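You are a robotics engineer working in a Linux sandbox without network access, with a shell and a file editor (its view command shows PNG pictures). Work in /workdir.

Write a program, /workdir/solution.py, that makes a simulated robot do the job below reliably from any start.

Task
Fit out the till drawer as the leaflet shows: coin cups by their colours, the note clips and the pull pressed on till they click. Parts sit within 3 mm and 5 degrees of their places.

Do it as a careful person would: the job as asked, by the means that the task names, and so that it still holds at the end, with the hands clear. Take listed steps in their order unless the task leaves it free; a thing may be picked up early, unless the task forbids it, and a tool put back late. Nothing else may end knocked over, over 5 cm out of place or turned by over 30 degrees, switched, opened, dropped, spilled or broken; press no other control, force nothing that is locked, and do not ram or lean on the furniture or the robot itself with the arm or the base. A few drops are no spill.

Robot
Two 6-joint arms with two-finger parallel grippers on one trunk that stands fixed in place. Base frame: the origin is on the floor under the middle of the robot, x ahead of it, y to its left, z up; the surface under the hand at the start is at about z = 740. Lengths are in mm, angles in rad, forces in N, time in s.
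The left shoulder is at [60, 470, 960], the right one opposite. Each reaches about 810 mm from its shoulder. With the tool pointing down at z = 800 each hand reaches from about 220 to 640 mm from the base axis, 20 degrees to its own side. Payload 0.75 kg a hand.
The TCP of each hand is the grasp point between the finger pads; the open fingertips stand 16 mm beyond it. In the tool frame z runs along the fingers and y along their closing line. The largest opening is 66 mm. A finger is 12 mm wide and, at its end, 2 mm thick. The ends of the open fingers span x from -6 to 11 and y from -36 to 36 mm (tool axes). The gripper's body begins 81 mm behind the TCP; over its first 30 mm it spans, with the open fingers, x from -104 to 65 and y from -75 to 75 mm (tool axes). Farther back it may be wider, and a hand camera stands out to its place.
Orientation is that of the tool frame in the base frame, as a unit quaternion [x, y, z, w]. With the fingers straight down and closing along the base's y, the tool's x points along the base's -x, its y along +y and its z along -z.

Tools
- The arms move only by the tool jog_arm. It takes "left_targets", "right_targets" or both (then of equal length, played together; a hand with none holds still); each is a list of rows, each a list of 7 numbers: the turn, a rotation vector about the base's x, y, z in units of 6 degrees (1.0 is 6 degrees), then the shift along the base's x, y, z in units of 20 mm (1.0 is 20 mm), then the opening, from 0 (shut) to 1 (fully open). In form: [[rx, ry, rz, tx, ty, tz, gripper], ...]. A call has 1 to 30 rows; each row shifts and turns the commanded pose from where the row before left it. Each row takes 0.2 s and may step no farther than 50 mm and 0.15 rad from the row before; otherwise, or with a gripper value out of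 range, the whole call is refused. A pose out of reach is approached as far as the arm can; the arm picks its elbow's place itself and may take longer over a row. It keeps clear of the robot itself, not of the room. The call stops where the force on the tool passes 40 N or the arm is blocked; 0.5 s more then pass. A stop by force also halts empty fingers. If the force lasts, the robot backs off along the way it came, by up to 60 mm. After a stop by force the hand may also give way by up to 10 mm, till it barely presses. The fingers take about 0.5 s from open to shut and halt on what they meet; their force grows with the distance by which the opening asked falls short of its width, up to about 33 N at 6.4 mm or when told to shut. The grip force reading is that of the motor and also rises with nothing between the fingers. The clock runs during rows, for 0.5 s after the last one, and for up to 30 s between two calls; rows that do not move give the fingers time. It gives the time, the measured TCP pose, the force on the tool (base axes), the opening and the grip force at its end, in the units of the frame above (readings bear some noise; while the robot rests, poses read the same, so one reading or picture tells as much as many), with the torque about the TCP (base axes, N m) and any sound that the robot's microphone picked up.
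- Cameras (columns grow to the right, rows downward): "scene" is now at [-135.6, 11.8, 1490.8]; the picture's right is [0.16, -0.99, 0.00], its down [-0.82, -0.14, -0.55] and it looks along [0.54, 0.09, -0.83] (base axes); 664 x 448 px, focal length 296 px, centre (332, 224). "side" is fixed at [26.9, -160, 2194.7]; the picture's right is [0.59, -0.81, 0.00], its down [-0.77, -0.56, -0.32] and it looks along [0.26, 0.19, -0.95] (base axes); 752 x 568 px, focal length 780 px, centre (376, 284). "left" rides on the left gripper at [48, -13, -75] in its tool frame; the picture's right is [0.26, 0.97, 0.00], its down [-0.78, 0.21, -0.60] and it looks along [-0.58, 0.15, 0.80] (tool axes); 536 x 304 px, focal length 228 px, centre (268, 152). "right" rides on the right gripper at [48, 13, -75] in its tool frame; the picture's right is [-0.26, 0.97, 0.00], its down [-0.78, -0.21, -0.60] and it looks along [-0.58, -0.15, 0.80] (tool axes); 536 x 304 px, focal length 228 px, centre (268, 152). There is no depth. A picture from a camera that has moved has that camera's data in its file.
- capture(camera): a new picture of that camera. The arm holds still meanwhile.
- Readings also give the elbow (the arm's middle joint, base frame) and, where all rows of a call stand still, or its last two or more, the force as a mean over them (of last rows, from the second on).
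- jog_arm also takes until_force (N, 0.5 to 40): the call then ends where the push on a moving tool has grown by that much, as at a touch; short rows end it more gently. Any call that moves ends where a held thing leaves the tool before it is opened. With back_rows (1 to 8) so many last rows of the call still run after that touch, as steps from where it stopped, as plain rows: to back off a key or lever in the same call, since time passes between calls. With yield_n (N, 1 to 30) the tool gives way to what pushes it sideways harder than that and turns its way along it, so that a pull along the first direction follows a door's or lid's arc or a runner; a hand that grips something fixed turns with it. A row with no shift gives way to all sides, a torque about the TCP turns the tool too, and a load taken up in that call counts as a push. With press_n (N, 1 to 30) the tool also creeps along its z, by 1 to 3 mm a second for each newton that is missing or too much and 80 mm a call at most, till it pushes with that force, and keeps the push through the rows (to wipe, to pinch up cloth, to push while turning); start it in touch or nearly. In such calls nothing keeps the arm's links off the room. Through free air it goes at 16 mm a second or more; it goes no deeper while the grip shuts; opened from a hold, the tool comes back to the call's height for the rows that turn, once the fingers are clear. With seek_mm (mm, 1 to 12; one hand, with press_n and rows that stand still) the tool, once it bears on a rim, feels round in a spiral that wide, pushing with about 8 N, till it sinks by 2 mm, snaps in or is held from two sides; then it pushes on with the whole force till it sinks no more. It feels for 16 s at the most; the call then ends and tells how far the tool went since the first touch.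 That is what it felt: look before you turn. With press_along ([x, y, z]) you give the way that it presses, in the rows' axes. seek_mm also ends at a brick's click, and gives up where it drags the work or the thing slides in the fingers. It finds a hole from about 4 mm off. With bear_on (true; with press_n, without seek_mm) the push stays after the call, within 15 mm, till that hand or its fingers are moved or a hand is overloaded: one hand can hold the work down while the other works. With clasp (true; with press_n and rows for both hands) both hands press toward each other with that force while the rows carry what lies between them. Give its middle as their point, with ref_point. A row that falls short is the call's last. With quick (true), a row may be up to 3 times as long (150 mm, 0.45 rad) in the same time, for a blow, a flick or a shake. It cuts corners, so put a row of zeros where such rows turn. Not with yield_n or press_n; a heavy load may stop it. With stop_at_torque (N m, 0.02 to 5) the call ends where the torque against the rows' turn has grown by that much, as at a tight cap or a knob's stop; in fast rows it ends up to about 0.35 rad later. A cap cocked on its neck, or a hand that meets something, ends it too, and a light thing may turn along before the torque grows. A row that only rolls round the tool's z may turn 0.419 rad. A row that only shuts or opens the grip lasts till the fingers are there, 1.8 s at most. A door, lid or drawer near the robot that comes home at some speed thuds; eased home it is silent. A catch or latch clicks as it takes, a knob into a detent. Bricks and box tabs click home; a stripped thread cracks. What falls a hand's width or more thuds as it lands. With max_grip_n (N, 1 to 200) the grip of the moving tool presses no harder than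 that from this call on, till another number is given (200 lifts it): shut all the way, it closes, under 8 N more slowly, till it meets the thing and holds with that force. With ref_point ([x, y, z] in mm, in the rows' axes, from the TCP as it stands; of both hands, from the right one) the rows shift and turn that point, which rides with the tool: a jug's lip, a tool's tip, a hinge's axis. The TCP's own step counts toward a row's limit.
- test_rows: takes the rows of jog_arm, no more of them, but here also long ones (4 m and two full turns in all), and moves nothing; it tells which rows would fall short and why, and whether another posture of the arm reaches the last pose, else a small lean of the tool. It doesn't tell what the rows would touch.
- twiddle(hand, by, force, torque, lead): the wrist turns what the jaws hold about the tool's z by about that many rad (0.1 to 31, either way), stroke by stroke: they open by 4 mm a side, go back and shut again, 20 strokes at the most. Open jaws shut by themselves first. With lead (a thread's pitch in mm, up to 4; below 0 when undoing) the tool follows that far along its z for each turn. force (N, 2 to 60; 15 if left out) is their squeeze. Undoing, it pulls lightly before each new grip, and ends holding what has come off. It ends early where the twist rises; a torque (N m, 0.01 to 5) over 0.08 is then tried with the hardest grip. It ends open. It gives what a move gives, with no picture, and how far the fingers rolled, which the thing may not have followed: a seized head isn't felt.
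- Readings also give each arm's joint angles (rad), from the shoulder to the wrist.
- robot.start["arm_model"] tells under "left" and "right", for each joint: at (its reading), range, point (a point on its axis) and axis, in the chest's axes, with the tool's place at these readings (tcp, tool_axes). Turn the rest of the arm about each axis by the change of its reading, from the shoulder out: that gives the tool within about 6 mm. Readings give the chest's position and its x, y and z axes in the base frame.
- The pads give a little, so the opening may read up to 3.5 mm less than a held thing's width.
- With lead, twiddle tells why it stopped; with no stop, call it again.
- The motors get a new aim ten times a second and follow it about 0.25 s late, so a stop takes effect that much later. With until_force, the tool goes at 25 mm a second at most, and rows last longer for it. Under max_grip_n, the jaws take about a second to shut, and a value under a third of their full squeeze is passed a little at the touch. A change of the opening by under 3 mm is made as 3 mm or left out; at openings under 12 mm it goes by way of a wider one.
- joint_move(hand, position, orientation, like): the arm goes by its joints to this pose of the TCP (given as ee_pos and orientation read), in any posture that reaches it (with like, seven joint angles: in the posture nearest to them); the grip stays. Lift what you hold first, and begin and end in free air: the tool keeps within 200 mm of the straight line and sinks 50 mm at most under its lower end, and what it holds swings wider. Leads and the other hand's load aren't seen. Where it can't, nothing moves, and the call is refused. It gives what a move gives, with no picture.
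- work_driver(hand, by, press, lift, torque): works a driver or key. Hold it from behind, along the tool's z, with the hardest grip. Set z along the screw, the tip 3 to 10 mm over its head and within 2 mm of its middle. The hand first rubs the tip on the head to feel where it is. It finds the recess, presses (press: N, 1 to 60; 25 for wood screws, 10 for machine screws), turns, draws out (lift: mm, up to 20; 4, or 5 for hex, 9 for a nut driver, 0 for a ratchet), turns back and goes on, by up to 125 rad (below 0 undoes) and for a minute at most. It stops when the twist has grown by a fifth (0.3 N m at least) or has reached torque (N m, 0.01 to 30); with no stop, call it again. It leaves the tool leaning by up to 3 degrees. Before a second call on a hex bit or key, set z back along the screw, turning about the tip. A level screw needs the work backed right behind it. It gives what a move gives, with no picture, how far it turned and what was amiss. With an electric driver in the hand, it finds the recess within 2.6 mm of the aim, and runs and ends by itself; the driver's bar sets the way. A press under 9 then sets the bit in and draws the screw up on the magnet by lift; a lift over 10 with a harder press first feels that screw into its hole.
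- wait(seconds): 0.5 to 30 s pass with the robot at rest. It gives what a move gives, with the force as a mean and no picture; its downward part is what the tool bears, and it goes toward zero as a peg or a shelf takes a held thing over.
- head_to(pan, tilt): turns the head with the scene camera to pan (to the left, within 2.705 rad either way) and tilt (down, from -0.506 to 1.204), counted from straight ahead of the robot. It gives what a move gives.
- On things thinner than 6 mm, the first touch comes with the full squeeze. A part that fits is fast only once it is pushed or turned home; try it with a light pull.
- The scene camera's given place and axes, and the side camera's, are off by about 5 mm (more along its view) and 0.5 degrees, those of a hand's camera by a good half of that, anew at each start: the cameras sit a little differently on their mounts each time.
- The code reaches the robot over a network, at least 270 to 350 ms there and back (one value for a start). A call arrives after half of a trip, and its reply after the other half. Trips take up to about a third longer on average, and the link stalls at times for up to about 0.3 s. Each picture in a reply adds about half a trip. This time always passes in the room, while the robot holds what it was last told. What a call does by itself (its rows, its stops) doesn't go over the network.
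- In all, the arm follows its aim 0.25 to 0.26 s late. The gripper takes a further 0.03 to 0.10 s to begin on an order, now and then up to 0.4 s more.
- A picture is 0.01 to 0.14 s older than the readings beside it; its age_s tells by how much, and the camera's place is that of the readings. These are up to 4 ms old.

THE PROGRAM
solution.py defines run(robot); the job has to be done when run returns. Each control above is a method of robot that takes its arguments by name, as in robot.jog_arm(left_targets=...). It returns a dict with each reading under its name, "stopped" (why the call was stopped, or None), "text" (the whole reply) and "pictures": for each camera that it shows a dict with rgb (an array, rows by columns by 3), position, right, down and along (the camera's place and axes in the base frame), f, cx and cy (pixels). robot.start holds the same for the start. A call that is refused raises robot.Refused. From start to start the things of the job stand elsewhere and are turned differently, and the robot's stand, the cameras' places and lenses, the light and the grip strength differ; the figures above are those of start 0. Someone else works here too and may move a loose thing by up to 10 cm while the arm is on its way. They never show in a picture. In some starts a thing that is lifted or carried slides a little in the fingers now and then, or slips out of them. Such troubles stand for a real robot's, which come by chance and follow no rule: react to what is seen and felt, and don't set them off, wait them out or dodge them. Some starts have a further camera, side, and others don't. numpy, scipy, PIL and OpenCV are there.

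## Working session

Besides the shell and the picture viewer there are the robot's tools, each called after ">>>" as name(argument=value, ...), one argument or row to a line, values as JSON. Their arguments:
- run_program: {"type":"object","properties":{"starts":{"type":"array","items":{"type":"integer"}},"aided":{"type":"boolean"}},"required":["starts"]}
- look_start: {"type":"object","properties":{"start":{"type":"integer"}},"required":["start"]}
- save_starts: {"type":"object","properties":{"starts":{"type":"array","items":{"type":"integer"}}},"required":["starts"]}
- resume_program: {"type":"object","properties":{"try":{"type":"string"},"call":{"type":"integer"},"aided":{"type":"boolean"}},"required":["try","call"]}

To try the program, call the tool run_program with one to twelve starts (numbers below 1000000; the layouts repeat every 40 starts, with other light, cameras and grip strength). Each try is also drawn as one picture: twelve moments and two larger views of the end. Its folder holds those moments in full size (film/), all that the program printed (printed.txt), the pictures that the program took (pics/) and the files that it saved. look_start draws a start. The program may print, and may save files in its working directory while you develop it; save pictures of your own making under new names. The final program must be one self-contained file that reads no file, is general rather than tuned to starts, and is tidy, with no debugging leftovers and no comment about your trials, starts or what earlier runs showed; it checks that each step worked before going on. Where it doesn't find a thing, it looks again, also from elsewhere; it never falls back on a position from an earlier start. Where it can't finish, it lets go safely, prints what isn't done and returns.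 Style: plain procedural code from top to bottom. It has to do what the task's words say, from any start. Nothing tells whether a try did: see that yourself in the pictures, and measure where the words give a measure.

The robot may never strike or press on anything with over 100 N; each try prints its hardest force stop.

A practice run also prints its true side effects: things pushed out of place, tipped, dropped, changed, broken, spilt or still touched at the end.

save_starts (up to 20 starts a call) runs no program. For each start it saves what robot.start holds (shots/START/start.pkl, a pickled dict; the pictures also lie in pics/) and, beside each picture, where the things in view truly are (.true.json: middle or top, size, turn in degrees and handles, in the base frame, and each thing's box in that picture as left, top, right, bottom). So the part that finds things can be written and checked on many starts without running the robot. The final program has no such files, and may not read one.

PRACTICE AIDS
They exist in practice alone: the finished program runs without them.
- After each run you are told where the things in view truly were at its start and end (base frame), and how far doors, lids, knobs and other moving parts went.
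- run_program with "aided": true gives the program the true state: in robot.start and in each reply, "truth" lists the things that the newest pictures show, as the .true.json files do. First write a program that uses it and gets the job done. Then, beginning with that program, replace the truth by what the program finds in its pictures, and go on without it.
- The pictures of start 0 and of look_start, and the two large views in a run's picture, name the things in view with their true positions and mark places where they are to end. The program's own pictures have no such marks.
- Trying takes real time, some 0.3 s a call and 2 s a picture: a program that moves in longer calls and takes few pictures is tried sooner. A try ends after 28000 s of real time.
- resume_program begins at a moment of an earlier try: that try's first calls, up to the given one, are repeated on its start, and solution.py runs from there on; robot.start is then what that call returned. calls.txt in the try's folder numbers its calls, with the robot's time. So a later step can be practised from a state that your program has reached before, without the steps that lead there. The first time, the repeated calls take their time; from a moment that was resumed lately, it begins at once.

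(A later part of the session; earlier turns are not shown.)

```bash
cd /workdir; cat src/16_job.py src/10_look.py
```

```text
# ---------------------------------------------------------------- the job

def set_up(robot):
    vars(world).update(robot=robot, clicks=0, begun=False, overhang=0, unsought=False, last_trouble=None)
    world.upper_arm = solid([block(-30, 85, -35, 35, -20, 330)], 'black', 14)
    world.forearm = solid([block(-30, 30, -35, 35, -30, 320)], 'black', 10)
    world.arms = [add_arm('left', 1, robot.start), add_arm('right', -1, robot.start)]
    world.box_room = solid([block(-175, 175, -170, 140, 0, 60)], 'birch', 40)
    add_node('platform', None, np.eye(4), spread_of(0, 0), solid([block(-300, PLATFORM, -650, 650, 700, PLATFORM_TOP)], 'black', 40))
    world.kinds = make_kinds()
    world.places = list_places()
    world.box, *world.fixtures = (add_thing(world.kinds[name]) for name in ('box', 'leaflet', 'rail', 'rack'))
    world.parts = [add_thing(place.kind) for place in world.places]
    for name in {part.name for part in world.parts}:
        study(world.kinds[name])
    for arm in world.arms:
        joint_move(arm, parking(arm))
        arm.parked = True
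    robot.head_to(pan=.05, tilt=.93)
    world.scene = add_node('scene', None, np.eye(4), spread_of((5, 5, 8), .5))
    world.scene.M = camera_frame(snap(world.scene))


def survey():
    """Finds the things, and learns the errors of joints and cameras from looks at the box."""
    outline_table(world.scene)
    detect(world.scene, [world.box, *world.fixtures])
    detect(world.scene, [part for part in world.parts if part.kind.plain])
    if world.box.M is None:
        raise Trouble('the box was not found')
    for arm in world.arms:
        look(arm.camera)
        for distance in (280, 240, 200, 180, 180, 180):
            go_and_see(pose(world.box)[:3, 3] + [*rng.normal(size=2) * 30, 25], [world.box], [arm], distance, distance / 5)
            look(arm.camera, world.box)
        dev_note('offsets', arm.name, arm.offset / DEG, np.sqrt(np.diag(world.cov)[arm.slot]) / DEG)  # dev
    for fixture in world.fixtures[1:]:
        if known(fixture):
            explore(pose(fixture)[:3, 3])
    search(world.fixtures + world.parts)
    world.begun, world.overhang = True, 60
    dev_survey()  # dev
    return True


def recover():
    """Gets the hands up and away from whatever they were at."""
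    for arm in world.arms:
        if arm.M[Z, Z] < -.4 and arm.M[Z, 3] < TABLE + 100:
            if not arm.held and arm.opening < arm.width:
                set_fingers(arm, arm.width + 10)
            lift(arm, TABLE + 125 - arm.M[Z, 3])


def try_to(step, *details):
    """Takes a step and gives its outcome. Where there is trouble, it says so and gets the hands clear."""
    for action in (lambda: step(*details), recover, recover):
        try:
            return action()
        except Trouble as trouble:
            complain(trouble)


def fetch(place, whim):
    """Takes up a loose part that suits the place, once the box is in reach and clear of strays. Gives the arm that holds it, or None."""
    strays = [part for part in loose_parts() if in_box(apply(pose(part), part.shape.skin)).any()]
    parts = strays or [part for part in loose_parts() if part.kind is place.kind]
    if not parts:
        world.unsought = True
        raise Trouble('no %s is to be found' % place.kind.name)
    for part in parts:
        if part.misses > 2:
            return make_room(part, world.places[place.number:])
        if part.kind is not place.kind:
            return move_aside(part, [(world.box_room, pose(world.box))])
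    if not strays and reach_costs(pose(world.box)[None], place, 0)[0] > 5 and place.box_tries <= whim:
        bring_box(world.places[place.number:])
        place.box_tries += 1
        return None
    part, arm, index, extra = best_pick(parts, onward_costs(place), whim)
    if not take(part, arm, index, extra):
        return None
    if np.abs(miss(part, place)).max() < 10:
        slide(arm, shift(*-12 * way_in(place)) @ arm.M, 6)
    lift(arm)
    return arm


def advance(place, whim):
    """Does the next thing that brings a part nearer to the place. True once the part is home."""
    find_lost()
    if place.part is None:
        arm = next((arm for arm in world.arms if arm.held), None) or fetch(place, whim)
        if arm is None:
            return False
        part = arm.held
        if part.kind is not place.kind:
            return put_away(arm)
        costs = direct_costs(arm, place)
        dev_note('direct', costs)  # dev
        if change_grip(arm, place, costs.min() - 2):
            return False
        if costs.min() == np.inf:
            return put_away(arm)
        seat(arm, place, place.kind.alike[costs.argmin()])
    return place.part is not None and finish(place)


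def rest_arms():
    if known(world.box):
        empty_hands()
    for arm in world.arms:
        park(arm)
    return True


def do_job():
    if not any(try_to(survey) for _ in range(3)):
        return
    any(try_to(bring_box, world.places) is not None for _ in range(3))
    for place in world.places:
        place.done = any(try_to(advance, place, attempt // 5) for attempt in range(30))
        if not place.done:
            return


def run(robot):
    set_up(robot)
    do_job()
    any(try_to(rest_arms) for _ in range(3))
    left_over = [place.kind.name for place in world.places if not place.done]
    print('Not done: ' + ', '.join(left_over) if left_over else 'The till drawer is fitted out.')
# ---------------------------------------------------------------- looking for things and at things

def snap(camera):
    reply = world.robot.capture(camera=camera.name)
    shot, arm = reply['pictures'][camera.name], camera.parent
    camera.pic = picture(shot)
    dev_snap(camera, reply)  # dev
    if arm:
        arm.q = sharpen(arm.side, arm.q, arm.lens, shot['position'])
        imagine(arm)
    return shot


def quality(fit):
    return 0 if fit is None or fit.count <= 16 or fit.surprise > 40 else (fit.score + fit.weakest) / 2


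def seated_spread(place, depth):
    """The spread of a part that is guided in its place but may stand that far out; and the frame that it is counted in."""
    along, radius = np.abs(place.way), place.kind.shape.radius
    tilts = np.minimum(np.where(along, 40, 57 * depth) / radius, 4)
    return spread_of(np.where(along, depth, .5), tilts), pose(world.box) @ shift(*place.M[:3, 3])


def leeway(thing):
    """How a thing may have shifted unseen: a spread, and the frame that it is counted in."""
    arm = arm_of(thing)
    if arm:
        return spread_of((7, .2, 7), (.3, 8, .3)), arm.M @ shift(*PAD)
    if thing.parent is world.box:
        return next(seated_spread(place, 6) for place in world.places if place.part is thing)
    return free_play(thing.kind, pose(thing)), None


def best_fit(camera, thing):
    """Fits the thing where it is expected. Where that goes badly it looks wider, and then whether the thing has shifted."""
    fit = match(camera, thing)
    if fit is None or fit.count <= thing.kind.least:
        return None
    dev_fit(camera, thing, fit)  # dev

    def bettered(spread):
        again = max((match(camera, thing, spread=spread) for _ in range(2)), key=quality)
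        dev_fit(camera, thing, again, 'again')  # dev
        return again if quality(again) > max(quality(fit) + .06, thing.kind.fair) and again.count > .6 * fit.count else None

    if quality(fit) < .58:
        fit = bettered(3 * relation(thing, camera)[1]) or fit
    if quality(fit) < .56 or fit.surprise > 20:
        kept = world.cov.copy()
        loosen(thing, *leeway(thing))
        shifted = bettered(None)
        if shifted:
            return shifted
        world.cov = kept
    return fit


def own_edges(edges, rival):
    """Which of the edge points lie on no edge of the rival."""
    apart = edges.pixels[:, None] - rival.pixels
    return ~((np.abs((apart * rival.normal).sum(2)) < 2) & (norm(apart, axis=2) < 20) & (np.abs(edges.normal @ rival.normal.T) > .85)).any(1)


def turn_round(camera, thing, M):
    """Weighs frame M against those that look much the same, by the edges in which they differ. True if one of them wins."""
    exact, leads = spread_of(.05, .02), []
    for turn in thing.kind.unlike:
        fits = [match(camera, thing, M @ T, exact) for T in (np.eye(4), turn)]
        if None in fits:
            return False
        leads.append(np.subtract(*[(a.trust - .35)[own_edges(a.edges, b.edges)].sum() for a, b in (fits, fits[::-1])]))
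    thing.leads = thing.leads + np.array(leads)
    dev_note('  way round', thing.name, np.round(leads, 1), np.round(thing.leads, 1))  # dev
    if thing.leads.min() > -2.5:
        return False
    turn = thing.kind.unlike[thing.leads.argmin()]
    change = np.eye(len(world.cov))
    change[thing.slot, thing.slot] = adjoint(inv(turn))
    thing.M, thing.leads, world.cov = thing.M @ turn, 0 * thing.leads, change @ world.cov @ change.T
    return True


def certainty(thing):
    """By how much the thing's way round leads over the others."""
    return thing.leads.min(initial=np.inf)


def follow(camera, thing):
    """Learns the thing's place from the last picture. True if it is seen, False if it is gone, None if that can't be told."""
    fit = best_fit(camera, thing)
    for _ in range(2):
        if fit and fit.score > .35 and camera.parent and certainty(thing) < 15 and turn_round(camera, thing, pose(thing) @ frame_of(fit.twist)):
            fit = best_fit(camera, thing)
        else:
            break
    thing.quality = quality(fit)
    if thing.quality > thing.kind.fair:
        learn(thing, camera, fit)
        return True
    return False if fit and fit.count > 2 * thing.kind.least else None


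def look(camera, *things):
    """Takes a picture and follows the box and the things in it. Tells whether the last of them is seen."""
    snap(camera)
    seen = None
    for thing in [world.box] * (known(world.box) and all(thing is not world.box for thing in things)) + list(things):
        seen = thing.seen = follow(camera, thing)
    dev_done(camera)  # dev
    return seen


def detect(camera, things):
    """Looks in the last picture for those of the things whose place isn't known, and gives the ones found.
    The surest finds are taken first."""
    missing = [thing for thing in dict(zip(map(id, things), things)).values() if thing.M is None]
    samples = list({thing.name: thing for thing in missing}.values()) * (1 if camera.parent else 2)
    finds = [(*find, thing.kind) for thing in samples for find in judge_all(camera, thing)]
    dev_note('  finds', camera.name, {n.name: sorted([round(float(f[0]), 2) for f in finds if f[2].name == n.name])[:-5:-1] for n in missing})  # dev
    for score, M, kind in sorted(finds, key=lambda find: -find[0]):
        thing = next((thing for thing in missing if thing.kind is kind and thing.M is None), None)
        if thing is None or score < kind.sure - .06 * (camera.parent is None):
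            continue
        points, taken = apply(M, kind.shape.inner), [t for t in world.fixtures + world.parts if known(t) and t.name != kind.holder]
        if np.mean(room_around(points, [(t.shape, pose(t)) for t in taken], 5, -np.inf) < 4) > (.2 if kind.grasps else .5):
            continue
        put(thing, None, M, free_play(kind, M) + spread_of((6, 6, 0), (0, 0, 1)))
        thing.leads, thing.doubts = np.zeros(len(kind.unlike)), 0
        thing.seen = follow(camera, thing)
        dev_note('  detect', thing.name, round(score, 2), M[:3, 3].round(), thing.seen)  # dev
        if not thing.seen and kind.grasps:
            thing.M = None
    dev_done(camera)  # dev
    return list(filter(known, missing))


def corner_doubt(thing, spread, weights=np.eye(3)):
    """How unsure the thing's worst corner is in its worst direction."""
    slopes = [weights @ adjoint(shift(*-corner))[:3] for corner in (thing.shape.low, thing.shape.high)]
    return max(np.linalg.eigvalsh(J @ spread @ J.T)[-1] for J in slopes) ** .5


def view_gain(camera, things):
    """How much a picture would tell about the things."""
    view, gain = inv(pose(camera)), 0
    for thing in things:
        M = view @ pose(thing)
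        others = neighbours(camera, thing, M)
        edges = visible_edges(camera.pic, thing.shape, M, others, view[:3, Z])
        info = edges.slope.T @ edges.slope / (4 + len(edges.index) / 30) * (len(edges.index) > 1.5 * thing.kind.least)
        before = relation(thing, camera)[1] + spread_of(.3, .2)
        after = inv(inv(before) + info)
        gain += np.linalg.slogdet(before @ inv(after))[1] / 2 + 6 * np.log(corner_doubt(thing, before) / corner_doubt(thing, after))
        if certainty(thing) < 4:
            rival = visible_edges(camera.pic, thing.shape, M @ thing.kind.unlike[thing.leads.argmin()], others, view[:3, Z])
            gain += min(own_edges(edges, rival).sum() + own_edges(rival, edges).sum(), 40) / 4
    return gain


def views_of(arm, target, distance, field):
    """Tool frames from which the hand's camera sees a point within a field between the fingers, and their costs."""
    count = 2500
    turns, aims = rng.uniform(-np.pi, np.pi, (2, count)), rng.uniform([-field, -.3, 1], [field, field - .25, 1], (count, 3))
    frames = spin(Z, turns[0]) @ spin(Y, np.pi - rng.uniform(0, 1.1, count)) @ spin(Z, turns[1])
    spots = apply(arm.camera.M, aims * rng.uniform(.8, 1.3, (count, 1)) * distance)
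    rays = unit(apply(frames, (spots - arm.camera.M[:3, 3])[:, None])[:, 0])
    frames[:, :3, 3] = target - apply(frames, spots[:, None])[:, 0]
    away = np.abs(backward(arm.side, frames) - arm.q).max(1)
    costs = np.where(rays[:, Z] < -.45, .4 * strain(arm, frames) + .7 * away + rays[:, Z], np.inf)
    best = cheapest(costs + rng.uniform(0, 8, count), 80)
    return frames[best], costs[best]


def go_and_see(target, things=(), arms=None, distance=170, margin=22):
    """Brings the camera of a free hand to where it sees the most of the things. Gives that camera."""
    choices = []
    for arm in arms or [arm for arm in world.arms if not arm.held]:
        frames, costs = views_of(arm, target, distance, .4 if things else .1)
        if len(frames) == 0:
            continue
        arm.opening, was = 66., arm.opening
        clear = arm_room(arm, backward(arm.side, frames), margin + 1) > margin
        arm.opening = was
        for M, cost in list(zip(frames[clear], costs[clear]))[:20]:
            imagine(arm, M)
            choices.append((cost + arm.parked - view_gain(arm.camera, things), arm, M))
        imagine(arm)
    if not choices:
        if distance > 330:
            raise Trouble('no place to look from')
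        return go_and_see(target, things, arms, 1.3 * distance, margin)
    _, arm, M = min(choices, key=lambda choice: choice[0])
    if not other(arm).held:
        park(other(arm))
    arm.opening = 66.
    travel(arm, M)
    return arm.camera


def inspect(thing, *also):
    """Looks at a thing from a good place."""
    camera = go_and_see(apply(pose(thing), thing.shape.middle), [thing, *also], distance=130 + .4 * thing.shape.radius)
    return look(camera, *also, thing)


def confirm(part):
    """Looks from close by at a part that seems to be found. If it is not there, that picture is searched for it."""
    for tries_left in (2, 1, 0):
        try:
            camera = go_and_see(apply(pose(part), part.shape.middle), [part], distance=150 + .5 * part.shape.radius, margin=45)
        except Trouble:
            break
        if look(camera, part) and judge(camera, part, pose(part))[0] > part.kind.sure - .05:
            dev_note('  confirmed', part.name, judge(camera, part, pose(part))[0])  # dev
            part.doubts = -1
            return
        dev_note('  unconfirmed', part.name, part.seen, judge(camera, part, pose(part))[0])  # dev
        part.M = None
        if not (tries_left and detect(camera, [part])):
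            break
    part.M = None


def explore(spot):
    """Looks at a spot of the table for all that is missing."""
    camera = go_and_see(spot, distance=235, margin=55)
    review(camera)
    detect(camera, [world.box, *world.fixtures])
    for part in detect(camera, world.parts):
        if world.begun or not part.kind.plain:
            confirm(part)


def loose_parts():
    return [part for part in world.parts if part.M is not None and part.parent is None]


def review(camera):
    """Takes a picture and checks all the loose parts that it shows. What is missed more often than seen is gone."""
    things = loose_parts()
    look(camera, *filter(known, world.fixtures[1:]), *things)
    for thing in things:
        thing.doubts = max(thing.doubts + {True: -1, False: 1, None: 0}[thing.seen], -1)
        if thing.doubts > 0:
            dev_note('  gone', thing.name)  # dev
            lose(thing)


def find_lost():
    """Looks for what has gone missing since the last search."""
    if not known(world.box):
        search([world.box])
    if not known(world.box):
        raise Trouble('the box was not found')
    if world.unsought:
        search(world.parts)


def search(things):
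    """Finds the things whose place isn't known: with the head's camera, then with the hands' all over the table."""
    for arm in world.arms:
        park(arm)
    look(world.scene)
    detect(world.scene, [thing for thing in things if thing.kind.plain and not may_be_perched(thing.kind)])
    missing = {thing.name: thing.kind for thing in things if thing.M is None}
    hints = [suggest(world.scene, kind) for kind in missing.values()]
    spots = [thing.last[:3, 3] * [1, 1, 0] + [0, 0, TABLE] for thing in things if thing.M is None and thing.last is not None]
    spots += [frames[k][:3, 3] for k in range(6) for frames in hints if k < len(frames)]
    spots += [np.array([x, y, TABLE]) for y in range(540, -541, -180) for x in (280, 460, 640)]
    visited = []
    for spot in spots:
        if all(thing.M is not None for thing in things):
            break
        if over_table(spot) > -world.overhang and all(norm(spot - seen) > 70 for seen in visited):
            visited.append(spot)
            try:
                explore(spot)
            except Trouble:
                continue
    world.unsought = False
```

```bash
cd /workdir/dev; python3 st.py 042 -3 -2; grep -nE "finds|detect|confirmed|gone|STEP|survey" ../runs/042_start107/trace.txt | cut -c1-260 | head -90
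```

```text
100 -3 c c c u c c
100 -2 @102 SLID3
101 -3 c c c c c c
101 -2 @55 SLID2
105 -3 c c c c c c
105 -2 @61 R10 [72]!a part slipped out of the! c SLID1
107 -3 c c c c c
107 -2 @78 L49 L16.4 L10 *thud SLID1 SLID2
1:4 8   finds scene {'box': [0.63, 0.63, 0.36, 0.33], 'leaflet': [0.35, 0.35, 0.31, 0.27], 'rail': [0.65, 0.65, 0.63, 0.46], 'rack': [0.42, 0.42, 0.4, 0.39]}
3:4 8   detect rail 0.65 [628. 407. 740.] True
5:4 8   detect box 0.63 [572.  83. 740.] True
9:4 8   detect rack 0.42 [ 574. -229.  740.] True
13:4 8   detect leaflet 0.35 [798.  56. 740.] True
14:4 8   finds scene {'long divider': [0.42, 0.39, 0.39, 0.39], 'short divider': [0.33, 0.32, 0.32, 0.32], 'front': [0.14, 0.13, 0.13, 0.13], 'red cup': [0.71, 0.7, 0.69, 0.69], 'yellow cup': [0.71, 0.71, 0.7, 0.7], 'pull': [0.6, 0.39, 0.39, 0.39]}
16:4 8   detect yellow cup 0.71 [466. 509. 760.] True
18:4 8   detect red cup 0.71 [363. 488. 760.] True
20:4 8   detect red cup 0.7 [445. 270. 760.] True
22:4 8   detect yellow cup 0.7 [372. 334. 760.] True
24:4 8   detect red cup 0.69 [465. 426. 760.] True
26:4 8   detect pull 0.6 [371. 108. 748.] True
28:4 8   detect yellow cup 0.59 [361. 396. 760.] True
32:4 8   detect long divider 0.42 [ 631. -125.  758.] True
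34:4 8   detect long divider 0.39 [ 567. -174.  757.] True
59:34 84   finds left {}
60:34 84   finds left {'short divider': [0.0, 0.0, 0.0, 0.0], 'front': [0.0, 0.0, 0.0, 0.0], 'grey cup': [0.41, 0.41, 0.41, 0.29], 'note clip': [0.73, 0.68, 0.65, 0.63]}
62:34 84   detect note clip 0.73 [632. 322. 768.] True
64:34 84   detect note clip 0.68 [629. 525. 750.] True
66:34 84   detect note clip 0.65 [605. 392. 750.] True
68:34 84   detect note clip 0.63 [696. 397. 750.] True
71:36 88   confirmed note clip 0.67
73:38 91   confirmed note clip 0.58
76:40 94   confirmed note clip 0.57
78:42 97   confirmed note clip 0.69
96:45 105   gone long divider
97:45 105   finds right {}
98:45 105   finds right {'long divider': [0.65, 0.64, 0.64, 0.26], 'short divider': [0.77, 0.76, 0.63, 0.62], 'front': [0.78, 0.77, 0.68, 0.67], 'grey cup': [0.23, 0.21, 0.21, 0.2]}
101:45 105   detect front 0.78 [ 555. -135.  766.] True
104:45 105   detect short divider 0.77 [ 571. -291.  758.] True
107:45 105   detect long divider 0.64 [ 563. -215.  757.] True
110:45 105   detect short divider 0.63 [ 574. -329.  758.] True
113:45 105   detect short divider 0.62 [ 567. -254.  758.] True
115:47 111   finds scene {}
122:49 113   finds left {}
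123:49 113   finds left {'grey cup': [0.19, 0.12, 0.1, 0.1]}
132:51 116   finds left {}
133:51 116   finds left {'grey cup': [0.2, 0.19, 0.1, 0.08]}
136:53 119   finds left {}
137:53 119   finds left {'grey cup': [0.14, 0.12, 0.12, 0.11]}
152:55 122   finds left {}
153:55 122   finds left {'grey cup': [0.6, 0.59, 0.59, 0.58]}
156:55 122   detect grey cup 0.6 [474. 353. 760.] True
160:57 125   confirmed grey cup 0.53
169:59 128   finds left {}
170:59 128   finds left {'grey cup': [0.27, 0.27, 0.23, 0.23]}
178:61 131   finds left {}
179:61 131   finds left {'grey cup': [0.32, 0.28, 0.26, 0.23]}
186:63 134   finds left {}
187:63 134   finds left {'grey cup': [0.2, 0.03, 0.0, 0.0]}
199:65 137   finds left {}
200:65 137   finds left {'grey cup': [0.35, 0.31, 0.3, 0.28]}
216:67 140   finds left {}
217:67 140   finds left {'grey cup': [0.0, 0.0, 0.0, 0.0]}
239:69 143   finds left {}
240:69 143   finds left {'grey cup': [0.02, 0.0, 0.0, 0.0]}
254:72 152   finds right {}
255:72 152   finds right {'grey cup': [0.26, 0.24, 0.23, 0.22]}
267:74 155   finds right {}
268:74 155   finds right {'grey cup': [0.19, 0.17, 0.11, 0.11]}
276:76 159   finds right {}
277:76 159   finds right {'grey cup': [0.37, 0.28, 0.2, 0.14]}
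278:78 163 STEP -2 note clip cpu 25 real 141
321:153 307 STEP 5 front cpu 35 real 279
383:192 379 STEP 14 note clip cpu 37 real 352
470:233 463 STEP 18 pull cpu 40 real 448
561:301 605 STEP -1 pull cpu 44 real 604
```

```bash
cd /workdir; cat src/07_find.py
```

```text
# ---------------------------------------------------------------- finding things whose place is not known

# Brightness, red over green and green over blue, as logarithms counted from the table's.
TONES = dict(table=[(-.9, .6), (-.1, .07), (-.1, .08)], birch=[(-.6, 1.1), (.13, .34), (.19, .52)],
             oak=[(-.9, .7), (.3, .52), (.4, .9)], walnut=[(-2, .25), (.21, .65), (.18, .7)],
             red=[(-2.6, .4), (.6, 2.2), (-.1, .8)], yellow=[(-1.8, .7), (.2, .75), (.65, 3)],
             brass=[(-1.8, 1.1), (.12, .7), (.4, 3)], grey=[(-1.7, .5), (.045, .2), (.01, .17)],
             black=[(-3, -.15), (.02, .32), (-.03, .32)], green=[(-1.2, .6), (-.16, .1), (.2, .7)],
             white=[(.15, 1.2), (.03, .22), (.02, .24)])
WOOD_TOPS = dict(birch=(.65, .18, .23), walnut=(.02, .3, .27), oak=(.4, .33, .44))
RELIEF_MIDDLE = np.array([950, 950])


def on_level(pic, C, pixels, height):
    """Where the rays through the pixels of a camera at frame C come down to a height."""
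    rays = rays_through(pic, pixels) @ C[:3, :3].T
    return C[:3, 3] + rays * ((height - C[Z, 3]) / np.minimum(rays[:, Z], -1e-6))[:, None]


def pixel_grid(pic, step):
    return np.mgrid[:pic.size[1]:step, :pic.size[0]:step][::-1].reshape(2, -1).T


def covered(pic, bodies):
    mask = np.zeros(pic.rgb.shape[:2], 'u1')
    if bodies:
        for outline in stage(pic, bodies, np.zeros(3)).pixels:
            cv2.fillConvexPoly(mask, cv2.convexHull(np.clip(outline, -9000, 9000).round().astype('i4')), 1)
    return mask > 0


def colour_map(camera, colour):
    """How well each pixel suits a colour, from 0 to 1. The table's top serves to balance the white."""
    pic = camera.pic
    if not pic.maps:
        tone, pixels = np.log(cv2.GaussianBlur(pic.rgb, None, .6) + 6) @ MIX.T, pixel_grid(pic, 4)
        spots = on_level(pic, pose(camera), pixels, TABLE)
        free = ~covered(pic, bodies_in_view(camera))[pixels[:, 1], pixels[:, 0]]
        pixels = pixels[free & (np.abs(spots[:, :2] - [520, 0]) < [190, 520]).all(1)]
        if len(pixels) > 150 or not hasattr(camera, 'table_tone'):
            camera.table_tone = np.median(tone[pixels[:, 1], pixels[:, 0]] if len(pixels) else tone[0], 0)
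        fingers = [(finger.shape, inv(pose(camera)) @ pose(finger)) for arm in world.arms for finger in arm.fingers]
        pic.maps.update(tone=tone - camera.table_tone, open=1 - cv2.dilate(covered(pic, fingers).astype('f4'), np.ones((9, 9))))
    if colour not in pic.maps:
        low, high = np.array(TONES[colour], 'f4').T
        within = np.minimum(pic.maps['tone'] - low, high - pic.maps['tone']) / np.array([.3, .05, .06], 'f4')
        pic.maps[colour] = np.clip(within.min(2) + .5, .55 * (colour == 'birch') * (pic.rgb.min(2) > 235), 1).astype('f4') * pic.maps['open']
    return pic.maps[colour]


def outline_table(camera):
    """Keeps the lines that bound the table's top."""
    suits = cv2.morphologyEx((colour_map(camera, 'table') > .5).astype('u1'), cv2.MORPH_OPEN, np.ones((3, 3)))
    _, labels, stats, _ = cv2.connectedComponentsWithStats(cv2.dilate(suits, np.ones((15, 15))))
    pixels = np.argwhere(labels * suits == 1 + stats[1:, cv2.CC_STAT_AREA].argmax())[:, ::-1]
    spots = on_level(camera.pic, pose(camera), pixels, TABLE)[:, :2]
    world.table = ConvexHull(spots[spots[:, X] > PLATFORM + 45]).equations


def over_table(points):
    """How far inside the table's outline each point is."""
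    return -(points[..., :2] @ world.table[:, :2].T + world.table[:, 2]).max(-1)


def resting(shape, turn=np.eye(4), height=0):
    """The frame, over the table's top, of a shape that is turned so and rests at that height."""
    return shift(z=height - apply(turn, shape.corners)[..., Z].min()) @ turn @ shift(*-shape.middle * [1, 1, 0])


def standing_at(spots):
    """Frames from rows of (x, y, yaw), on the box's floor where that is under them, else on the table."""
    M = spin(Z, spots[:, 2])
    M[:, :2, 3], M[:, Z, 3] = spots[:, :2], TABLE
    if known(world.box):
        M[:, Z, 3] += FLOOR * in_box(M[:, :3, 3])
    return M


def in_box(points):
    return within(apply(inv(pose(world.box)), points)[..., :2], world.box.shape.low[:2], world.box.shape.high[:2])


def relief():
    """The heights of what is known to lie on the table, in cells of a millimetre."""
    heights = np.full(2 * RELIEF_MIDDLE[::-1], TABLE, 'f4')
    pieces = [corners for shape, M in bodies_on_table() for corners in apply(M, shape.corners)]
    for corners in sorted(pieces, key=lambda corners: corners[:, Z].max()):
        if corners[:, Z].max() < TABLE + 90:
            cv2.fillConvexPoly(heights, cv2.convexHull((corners[:, :2] + RELIEF_MIDDLE).round().astype('i4')), corners[:, Z].max())
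    return cv2.erode(heights, np.ones((3, 3)))


def let_down(shape, rests, spots, ground):
    """Frames from rows of (x, y, yaw, two tilts). The shape lies on the ground, tilted only where that brings it lower."""
    level = spin(Z, spots[:, 2])
    level[:, :2, 3], level[:, Z, 3] = spots[:, :2], TABLE
    if ground is None:
        return level @ rests
    tilts = spots[:, 3:].T.clip(-.75, .75)
    frames = np.vstack([level @ rests, level @ spin(X, tilts[0]) @ spin(Y, tilts[1]) @ rests])
    points = apply(frames, shape.points[::len(shape.points) // 120])
    frames[:, Z, 3] += (sample(ground, points[..., :2] + RELIEF_MIDDLE) - points[..., Z]).max(1)
    level, tilted = np.split(frames, 2)
    return np.where(apply(tilted - level, shape.middle[None])[..., Z:] < -.5, tilted, level)


def scatter(camera, kind, rests, pixels, rate, ground):
    """Frames at which a thing rests in one of the given ways, drawn over the pixels and bred for a good rating."""
    shape, count, levels = kind.shape, 9000, [0] if ground is None else [0, 0, 10, 30, 50]
    ways, yaws = rng.integers(len(rests), size=count), rng.uniform(*kind.yaws, count)
    anchors = apply(spin(Z, yaws) @ rests[ways], rng.choice(shape.points, (count, 1)))[:, 0]
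    under = on_level(camera.pic, pose(camera), rng.choice(pixels, count), TABLE + rng.choice(levels, count) + anchors[:, Z])
    spots = np.c_[(under - anchors)[:, :2], yaws, rng.normal(size=(count, 2)) * .3]
    scores = rate(let_down(shape, rests[ways], spots, ground))
    for keep, size in [(300, .25), (210, .15), (150, .08), (120, .04), (120, .02)]:
        best = np.argsort(-scores)[:keep]
        tries = spots[best, None] + rng.normal(size=(len(best), 16, 5)) * size * np.array([shape.radius, shape.radius, 1.3, 1.3, 1])
        tries[:, 0], ways = spots[best], ways[best]
        rated = rate(let_down(shape, rests[np.repeat(ways, 16)], tries.reshape(-1, 5), ground)).reshape(-1, 16)
        spots, scores = tries[np.arange(len(best)), rated.argmax(1)], rated.max(1)
    return let_down(shape, rests[ways], spots, ground)


def clues(camera, colour):
    """Two layers over the picture: how well the colour suits and how strong an edge is, where no known thing accounts for them.
    Also the pixels that are worth trying."""
    pic, suits = camera.pic, colour_map(camera, colour)
    hidden, lines = np.zeros(suits.shape, bool), np.zeros(suits.shape, 'u1')
    for shape, M in bodies_in_view(camera):
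        mask = covered(pic, [(shape, M)])
        if shape is world.box.shape and world.begun:
            for pixel in project(pic, apply(M, shape.points)).clip(-9000, 9000).astype(int).tolist():
                cv2.circle(lines, pixel, 3, 1, -1)
        elif all(shape is not fixture.shape for fixture in world.fixtures):
            lines |= mask
        if mask.any() and all(shape is not fixture.shape for fixture in world.fixtures) and (suits[mask].mean() > .3 or not world.begun):
            hidden |= mask
    slopes = np.hypot(*(norm(cv2.Sobel(pic.tone, -1, a, 1 - a), axis=2) for a in (0, 1)))
    layers = np.dstack([np.where(hidden, .3, suits), np.where(lines, .2, np.minimum(slopes / 1.2, 1))]).astype('f4')
    layers[[0, -1]] = layers[:, [0, -1]] = .2
    pixels = np.argwhere((suits > .6) & (~hidden | (layers[..., 1] > .4)))[:, ::-1]
    return layers, pixels[over_table(on_level(pic, pose(camera), pixels, TABLE + 15)) > -world.overhang]


def suggest(camera, kind):
    """Frames at which a thing of this kind, resting or in its holder, covers a patch of its colour; the best first."""
    pic, C, shape = camera.pic, pose(camera), kind.shape
    layers, pixels = clues(camera, shape.colour)
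    if len(pixels) < 12:
        return []
    pick = rng.permutation(len(shape.points))[:70]
    points = shape.points[pick]
    probes = np.vstack([shape.inner[pick], points + (2 + 2.5 * (C[Z, 3] - TABLE) / pic.f) * shape.outward[pick], points])

    def rate(frames):
        inner, outer, edge = np.split(sample(layers, project(pic, apply(inv(C) @ frames, probes))), 3, 1)
        return inner[..., 0].mean(1) - .7 * outer[..., 0].mean(1) + .6 * edge[..., 1].mean(1) - .3 * (over_table(frames[:, :3, 3]) < 10)

    def distinct(frames):
        found = []
        for M in frames[np.argsort(-rate(frames))]:
            if len(found) < 10 and over_table(apply(M, shape.middle)) > 10 - world.overhang:
                if all(norm(apply(M, points) - apply(better, points), axis=1).mean() > .2 * shape.radius for better in found):
                    found.append(M)
        return found

    rests, ground = np.array(kind.rests + kind.landings if world.begun else kind.rests[:kind.usual]), relief() if may_be_perched(kind) else None
    found = distinct(scatter(camera, kind, rests, pixels, rate, ground)) if len(rests) else []
    for holder in world.fixtures:
        if holder.name == kind.holder and known(holder):
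            found += distinct(pose(holder) @ kind.homes)
    if world.begun and known(world.box):
        found += [goal_of(place) for place in world.places if place.kind is kind and place.part is None]
    return found


def may_be_perched(kind):
    """Once the work has begun, a part may have fallen onto other things."""
    return world.begun and any(place.kind is kind for place in world.places)


def free_play(kind, M):
    """The spread of a loose thing that seems to lie at frame M."""
    level = any((np.abs(M[Z] - rest[Z] - [0, 0, 0, TABLE]) < [.05, .05, .05, 2.5]).all() for rest in kind.rests + kind.landings)
    return kind.leeway if level or not may_be_perched(kind) else spread_of(5, 5)


def other_wood(camera, shape, M, index):
    """Whether the upper face, next to the given edge points of a wooden shape at frame M, looks like another wood."""
    rise = shape.outward[index] @ M[Z, :3]
    upper = index[rise > .4]
    if shape.colour not in WOOD_TOPS or len(upper) < 6:
        return False
    points = shape.points[upper] - 2.8 * unit(shape.outward[upper] - np.outer(rise[rise > .4], M[Z, :3]))
    tone = np.median(sample(camera.pic.maps['tone'], project(camera.pic, apply(inv(pose(camera)) @ M, points))), 0)
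    return shape.colour != min(WOOD_TOPS, key=lambda wood: norm((tone - WOOD_TOPS[wood]) * [1, 3, 3]))


def judge(camera, thing, M):
    """Fits the thing from frame M on. Gives how sure it is that the thing is there, and the fitted frame."""
    turn = np.kron(np.eye(2), M[:3, :3].T)
    fit = match(camera, thing, M, turn @ free_play(thing.kind, M) @ turn.T)
    if fit is None:
        return 0, M
    M = M @ frame_of(fit.twist)
    inner = project(camera.pic, apply(inv(pose(camera)) @ M, thing.shape.inner)[fit.edges.index])
    suits = sample(colour_map(camera, thing.shape.colour), inner).mean()
    suits -= .5 * (thing is not world.box and other_wood(camera, thing.shape, M, fit.edges.index))
    return (fit.score + .5 * (fit.weakest - fit.score + .05)) * min(1, .3 + suits) * fit.count / (fit.count + 8), M


def judge_all(camera, thing):
    """Judges each suggested frame. Fits that are not good are begun anew, shifted along the thing's length."""
    finds = sorted((judge(camera, thing, M) for M in suggest(camera, thing.kind)), key=lambda find: -find[0])
    for k in 3 * list(range(len(finds)))[:3]:
        if .15 < finds[k][0] < .6:
            finds[k] = max(finds[k], judge(camera, thing, finds[k][1] @ shift(rng.normal() * thing.shape.radius / 4)), key=lambda find: find[0])
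    return finds
```

```bash
cd /workdir/dev; python3 ov.py 042_start107 3 0.7 4 34 59 61 63 65 67 69 76; cat ov.py | head -60
```

```text
"""ov.py RUN cols scale call...  : overlays of the believed world on the pictures"""
from lib import *
def loadall(f):
    out=[]
    with open(f,'rb') as h:
        while True:
            try: out.append(pickle.load(h))
            except EOFError: return out
def shapes():
    S={'box':box_shape(),'leaflet':leaflet_shape(),'rack':rack_shape(),'rail':rail_shape(),'long divider':divider_shape(290,SHORT_SLOTS,1,'walnut'),'short divider':divider_shape(208,(-87,-31),-1,'birch'),'front':front_shape(),'note clip':clip_shape(),'pull':pull_shape()}
    for c in('red','yellow','grey'): S[c+' cup']=cup_shape(c)
    for h,s in(('left',1),('right',-1)): S[h]=hand_shape(s); S[h+' finger0']=finger_shape(-1); S[h+' finger1']=finger_shape(1)
    return S
def loadview(run,call):
    v=[v for v in loadall(f'/workdir/runs/{run}/views.pkl') if v['call']==call][-1]; v['rgb']=cv2.imread(f'/workdir/runs/{run}/v/{call}.png')[...,::-1]; return v
if __name__=='__main__':
    os.system('rm -f /workdir/v/m.png')
    run=glob.glob('/workdir/runs/'+sys.argv[1]+'*')[0].split('/')[-1]; S=shapes(); ims=[]
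    for a in sys.argv[4:]:
        raw=a.endswith('r'); a=a.rstrip('r').split(':'); v=loadview(run,int(a[0])); pic=picture(v)
        B=[(S[n],inv(v['C'])@M) for n,M in v['bodies'] if n in S and n!=v['cam']]; sc=2 if len(a)==1 else 4
        im=overlay(pic,B,show=[] if raw else None,scale=sc)
        if len(a)>1: x,y=int(a[1]),int(a[2]); im=np.ascontiguousarray(im[y*4:y*4+608,x*4:x*4+1072])
        cv2.putText(im,a[0]+v['cam'][0],(5,28),0,1,(0,255,0),2); ims.append(im)
    mont(ims,int(sys.argv[2]),float(sys.argv[3]))
```

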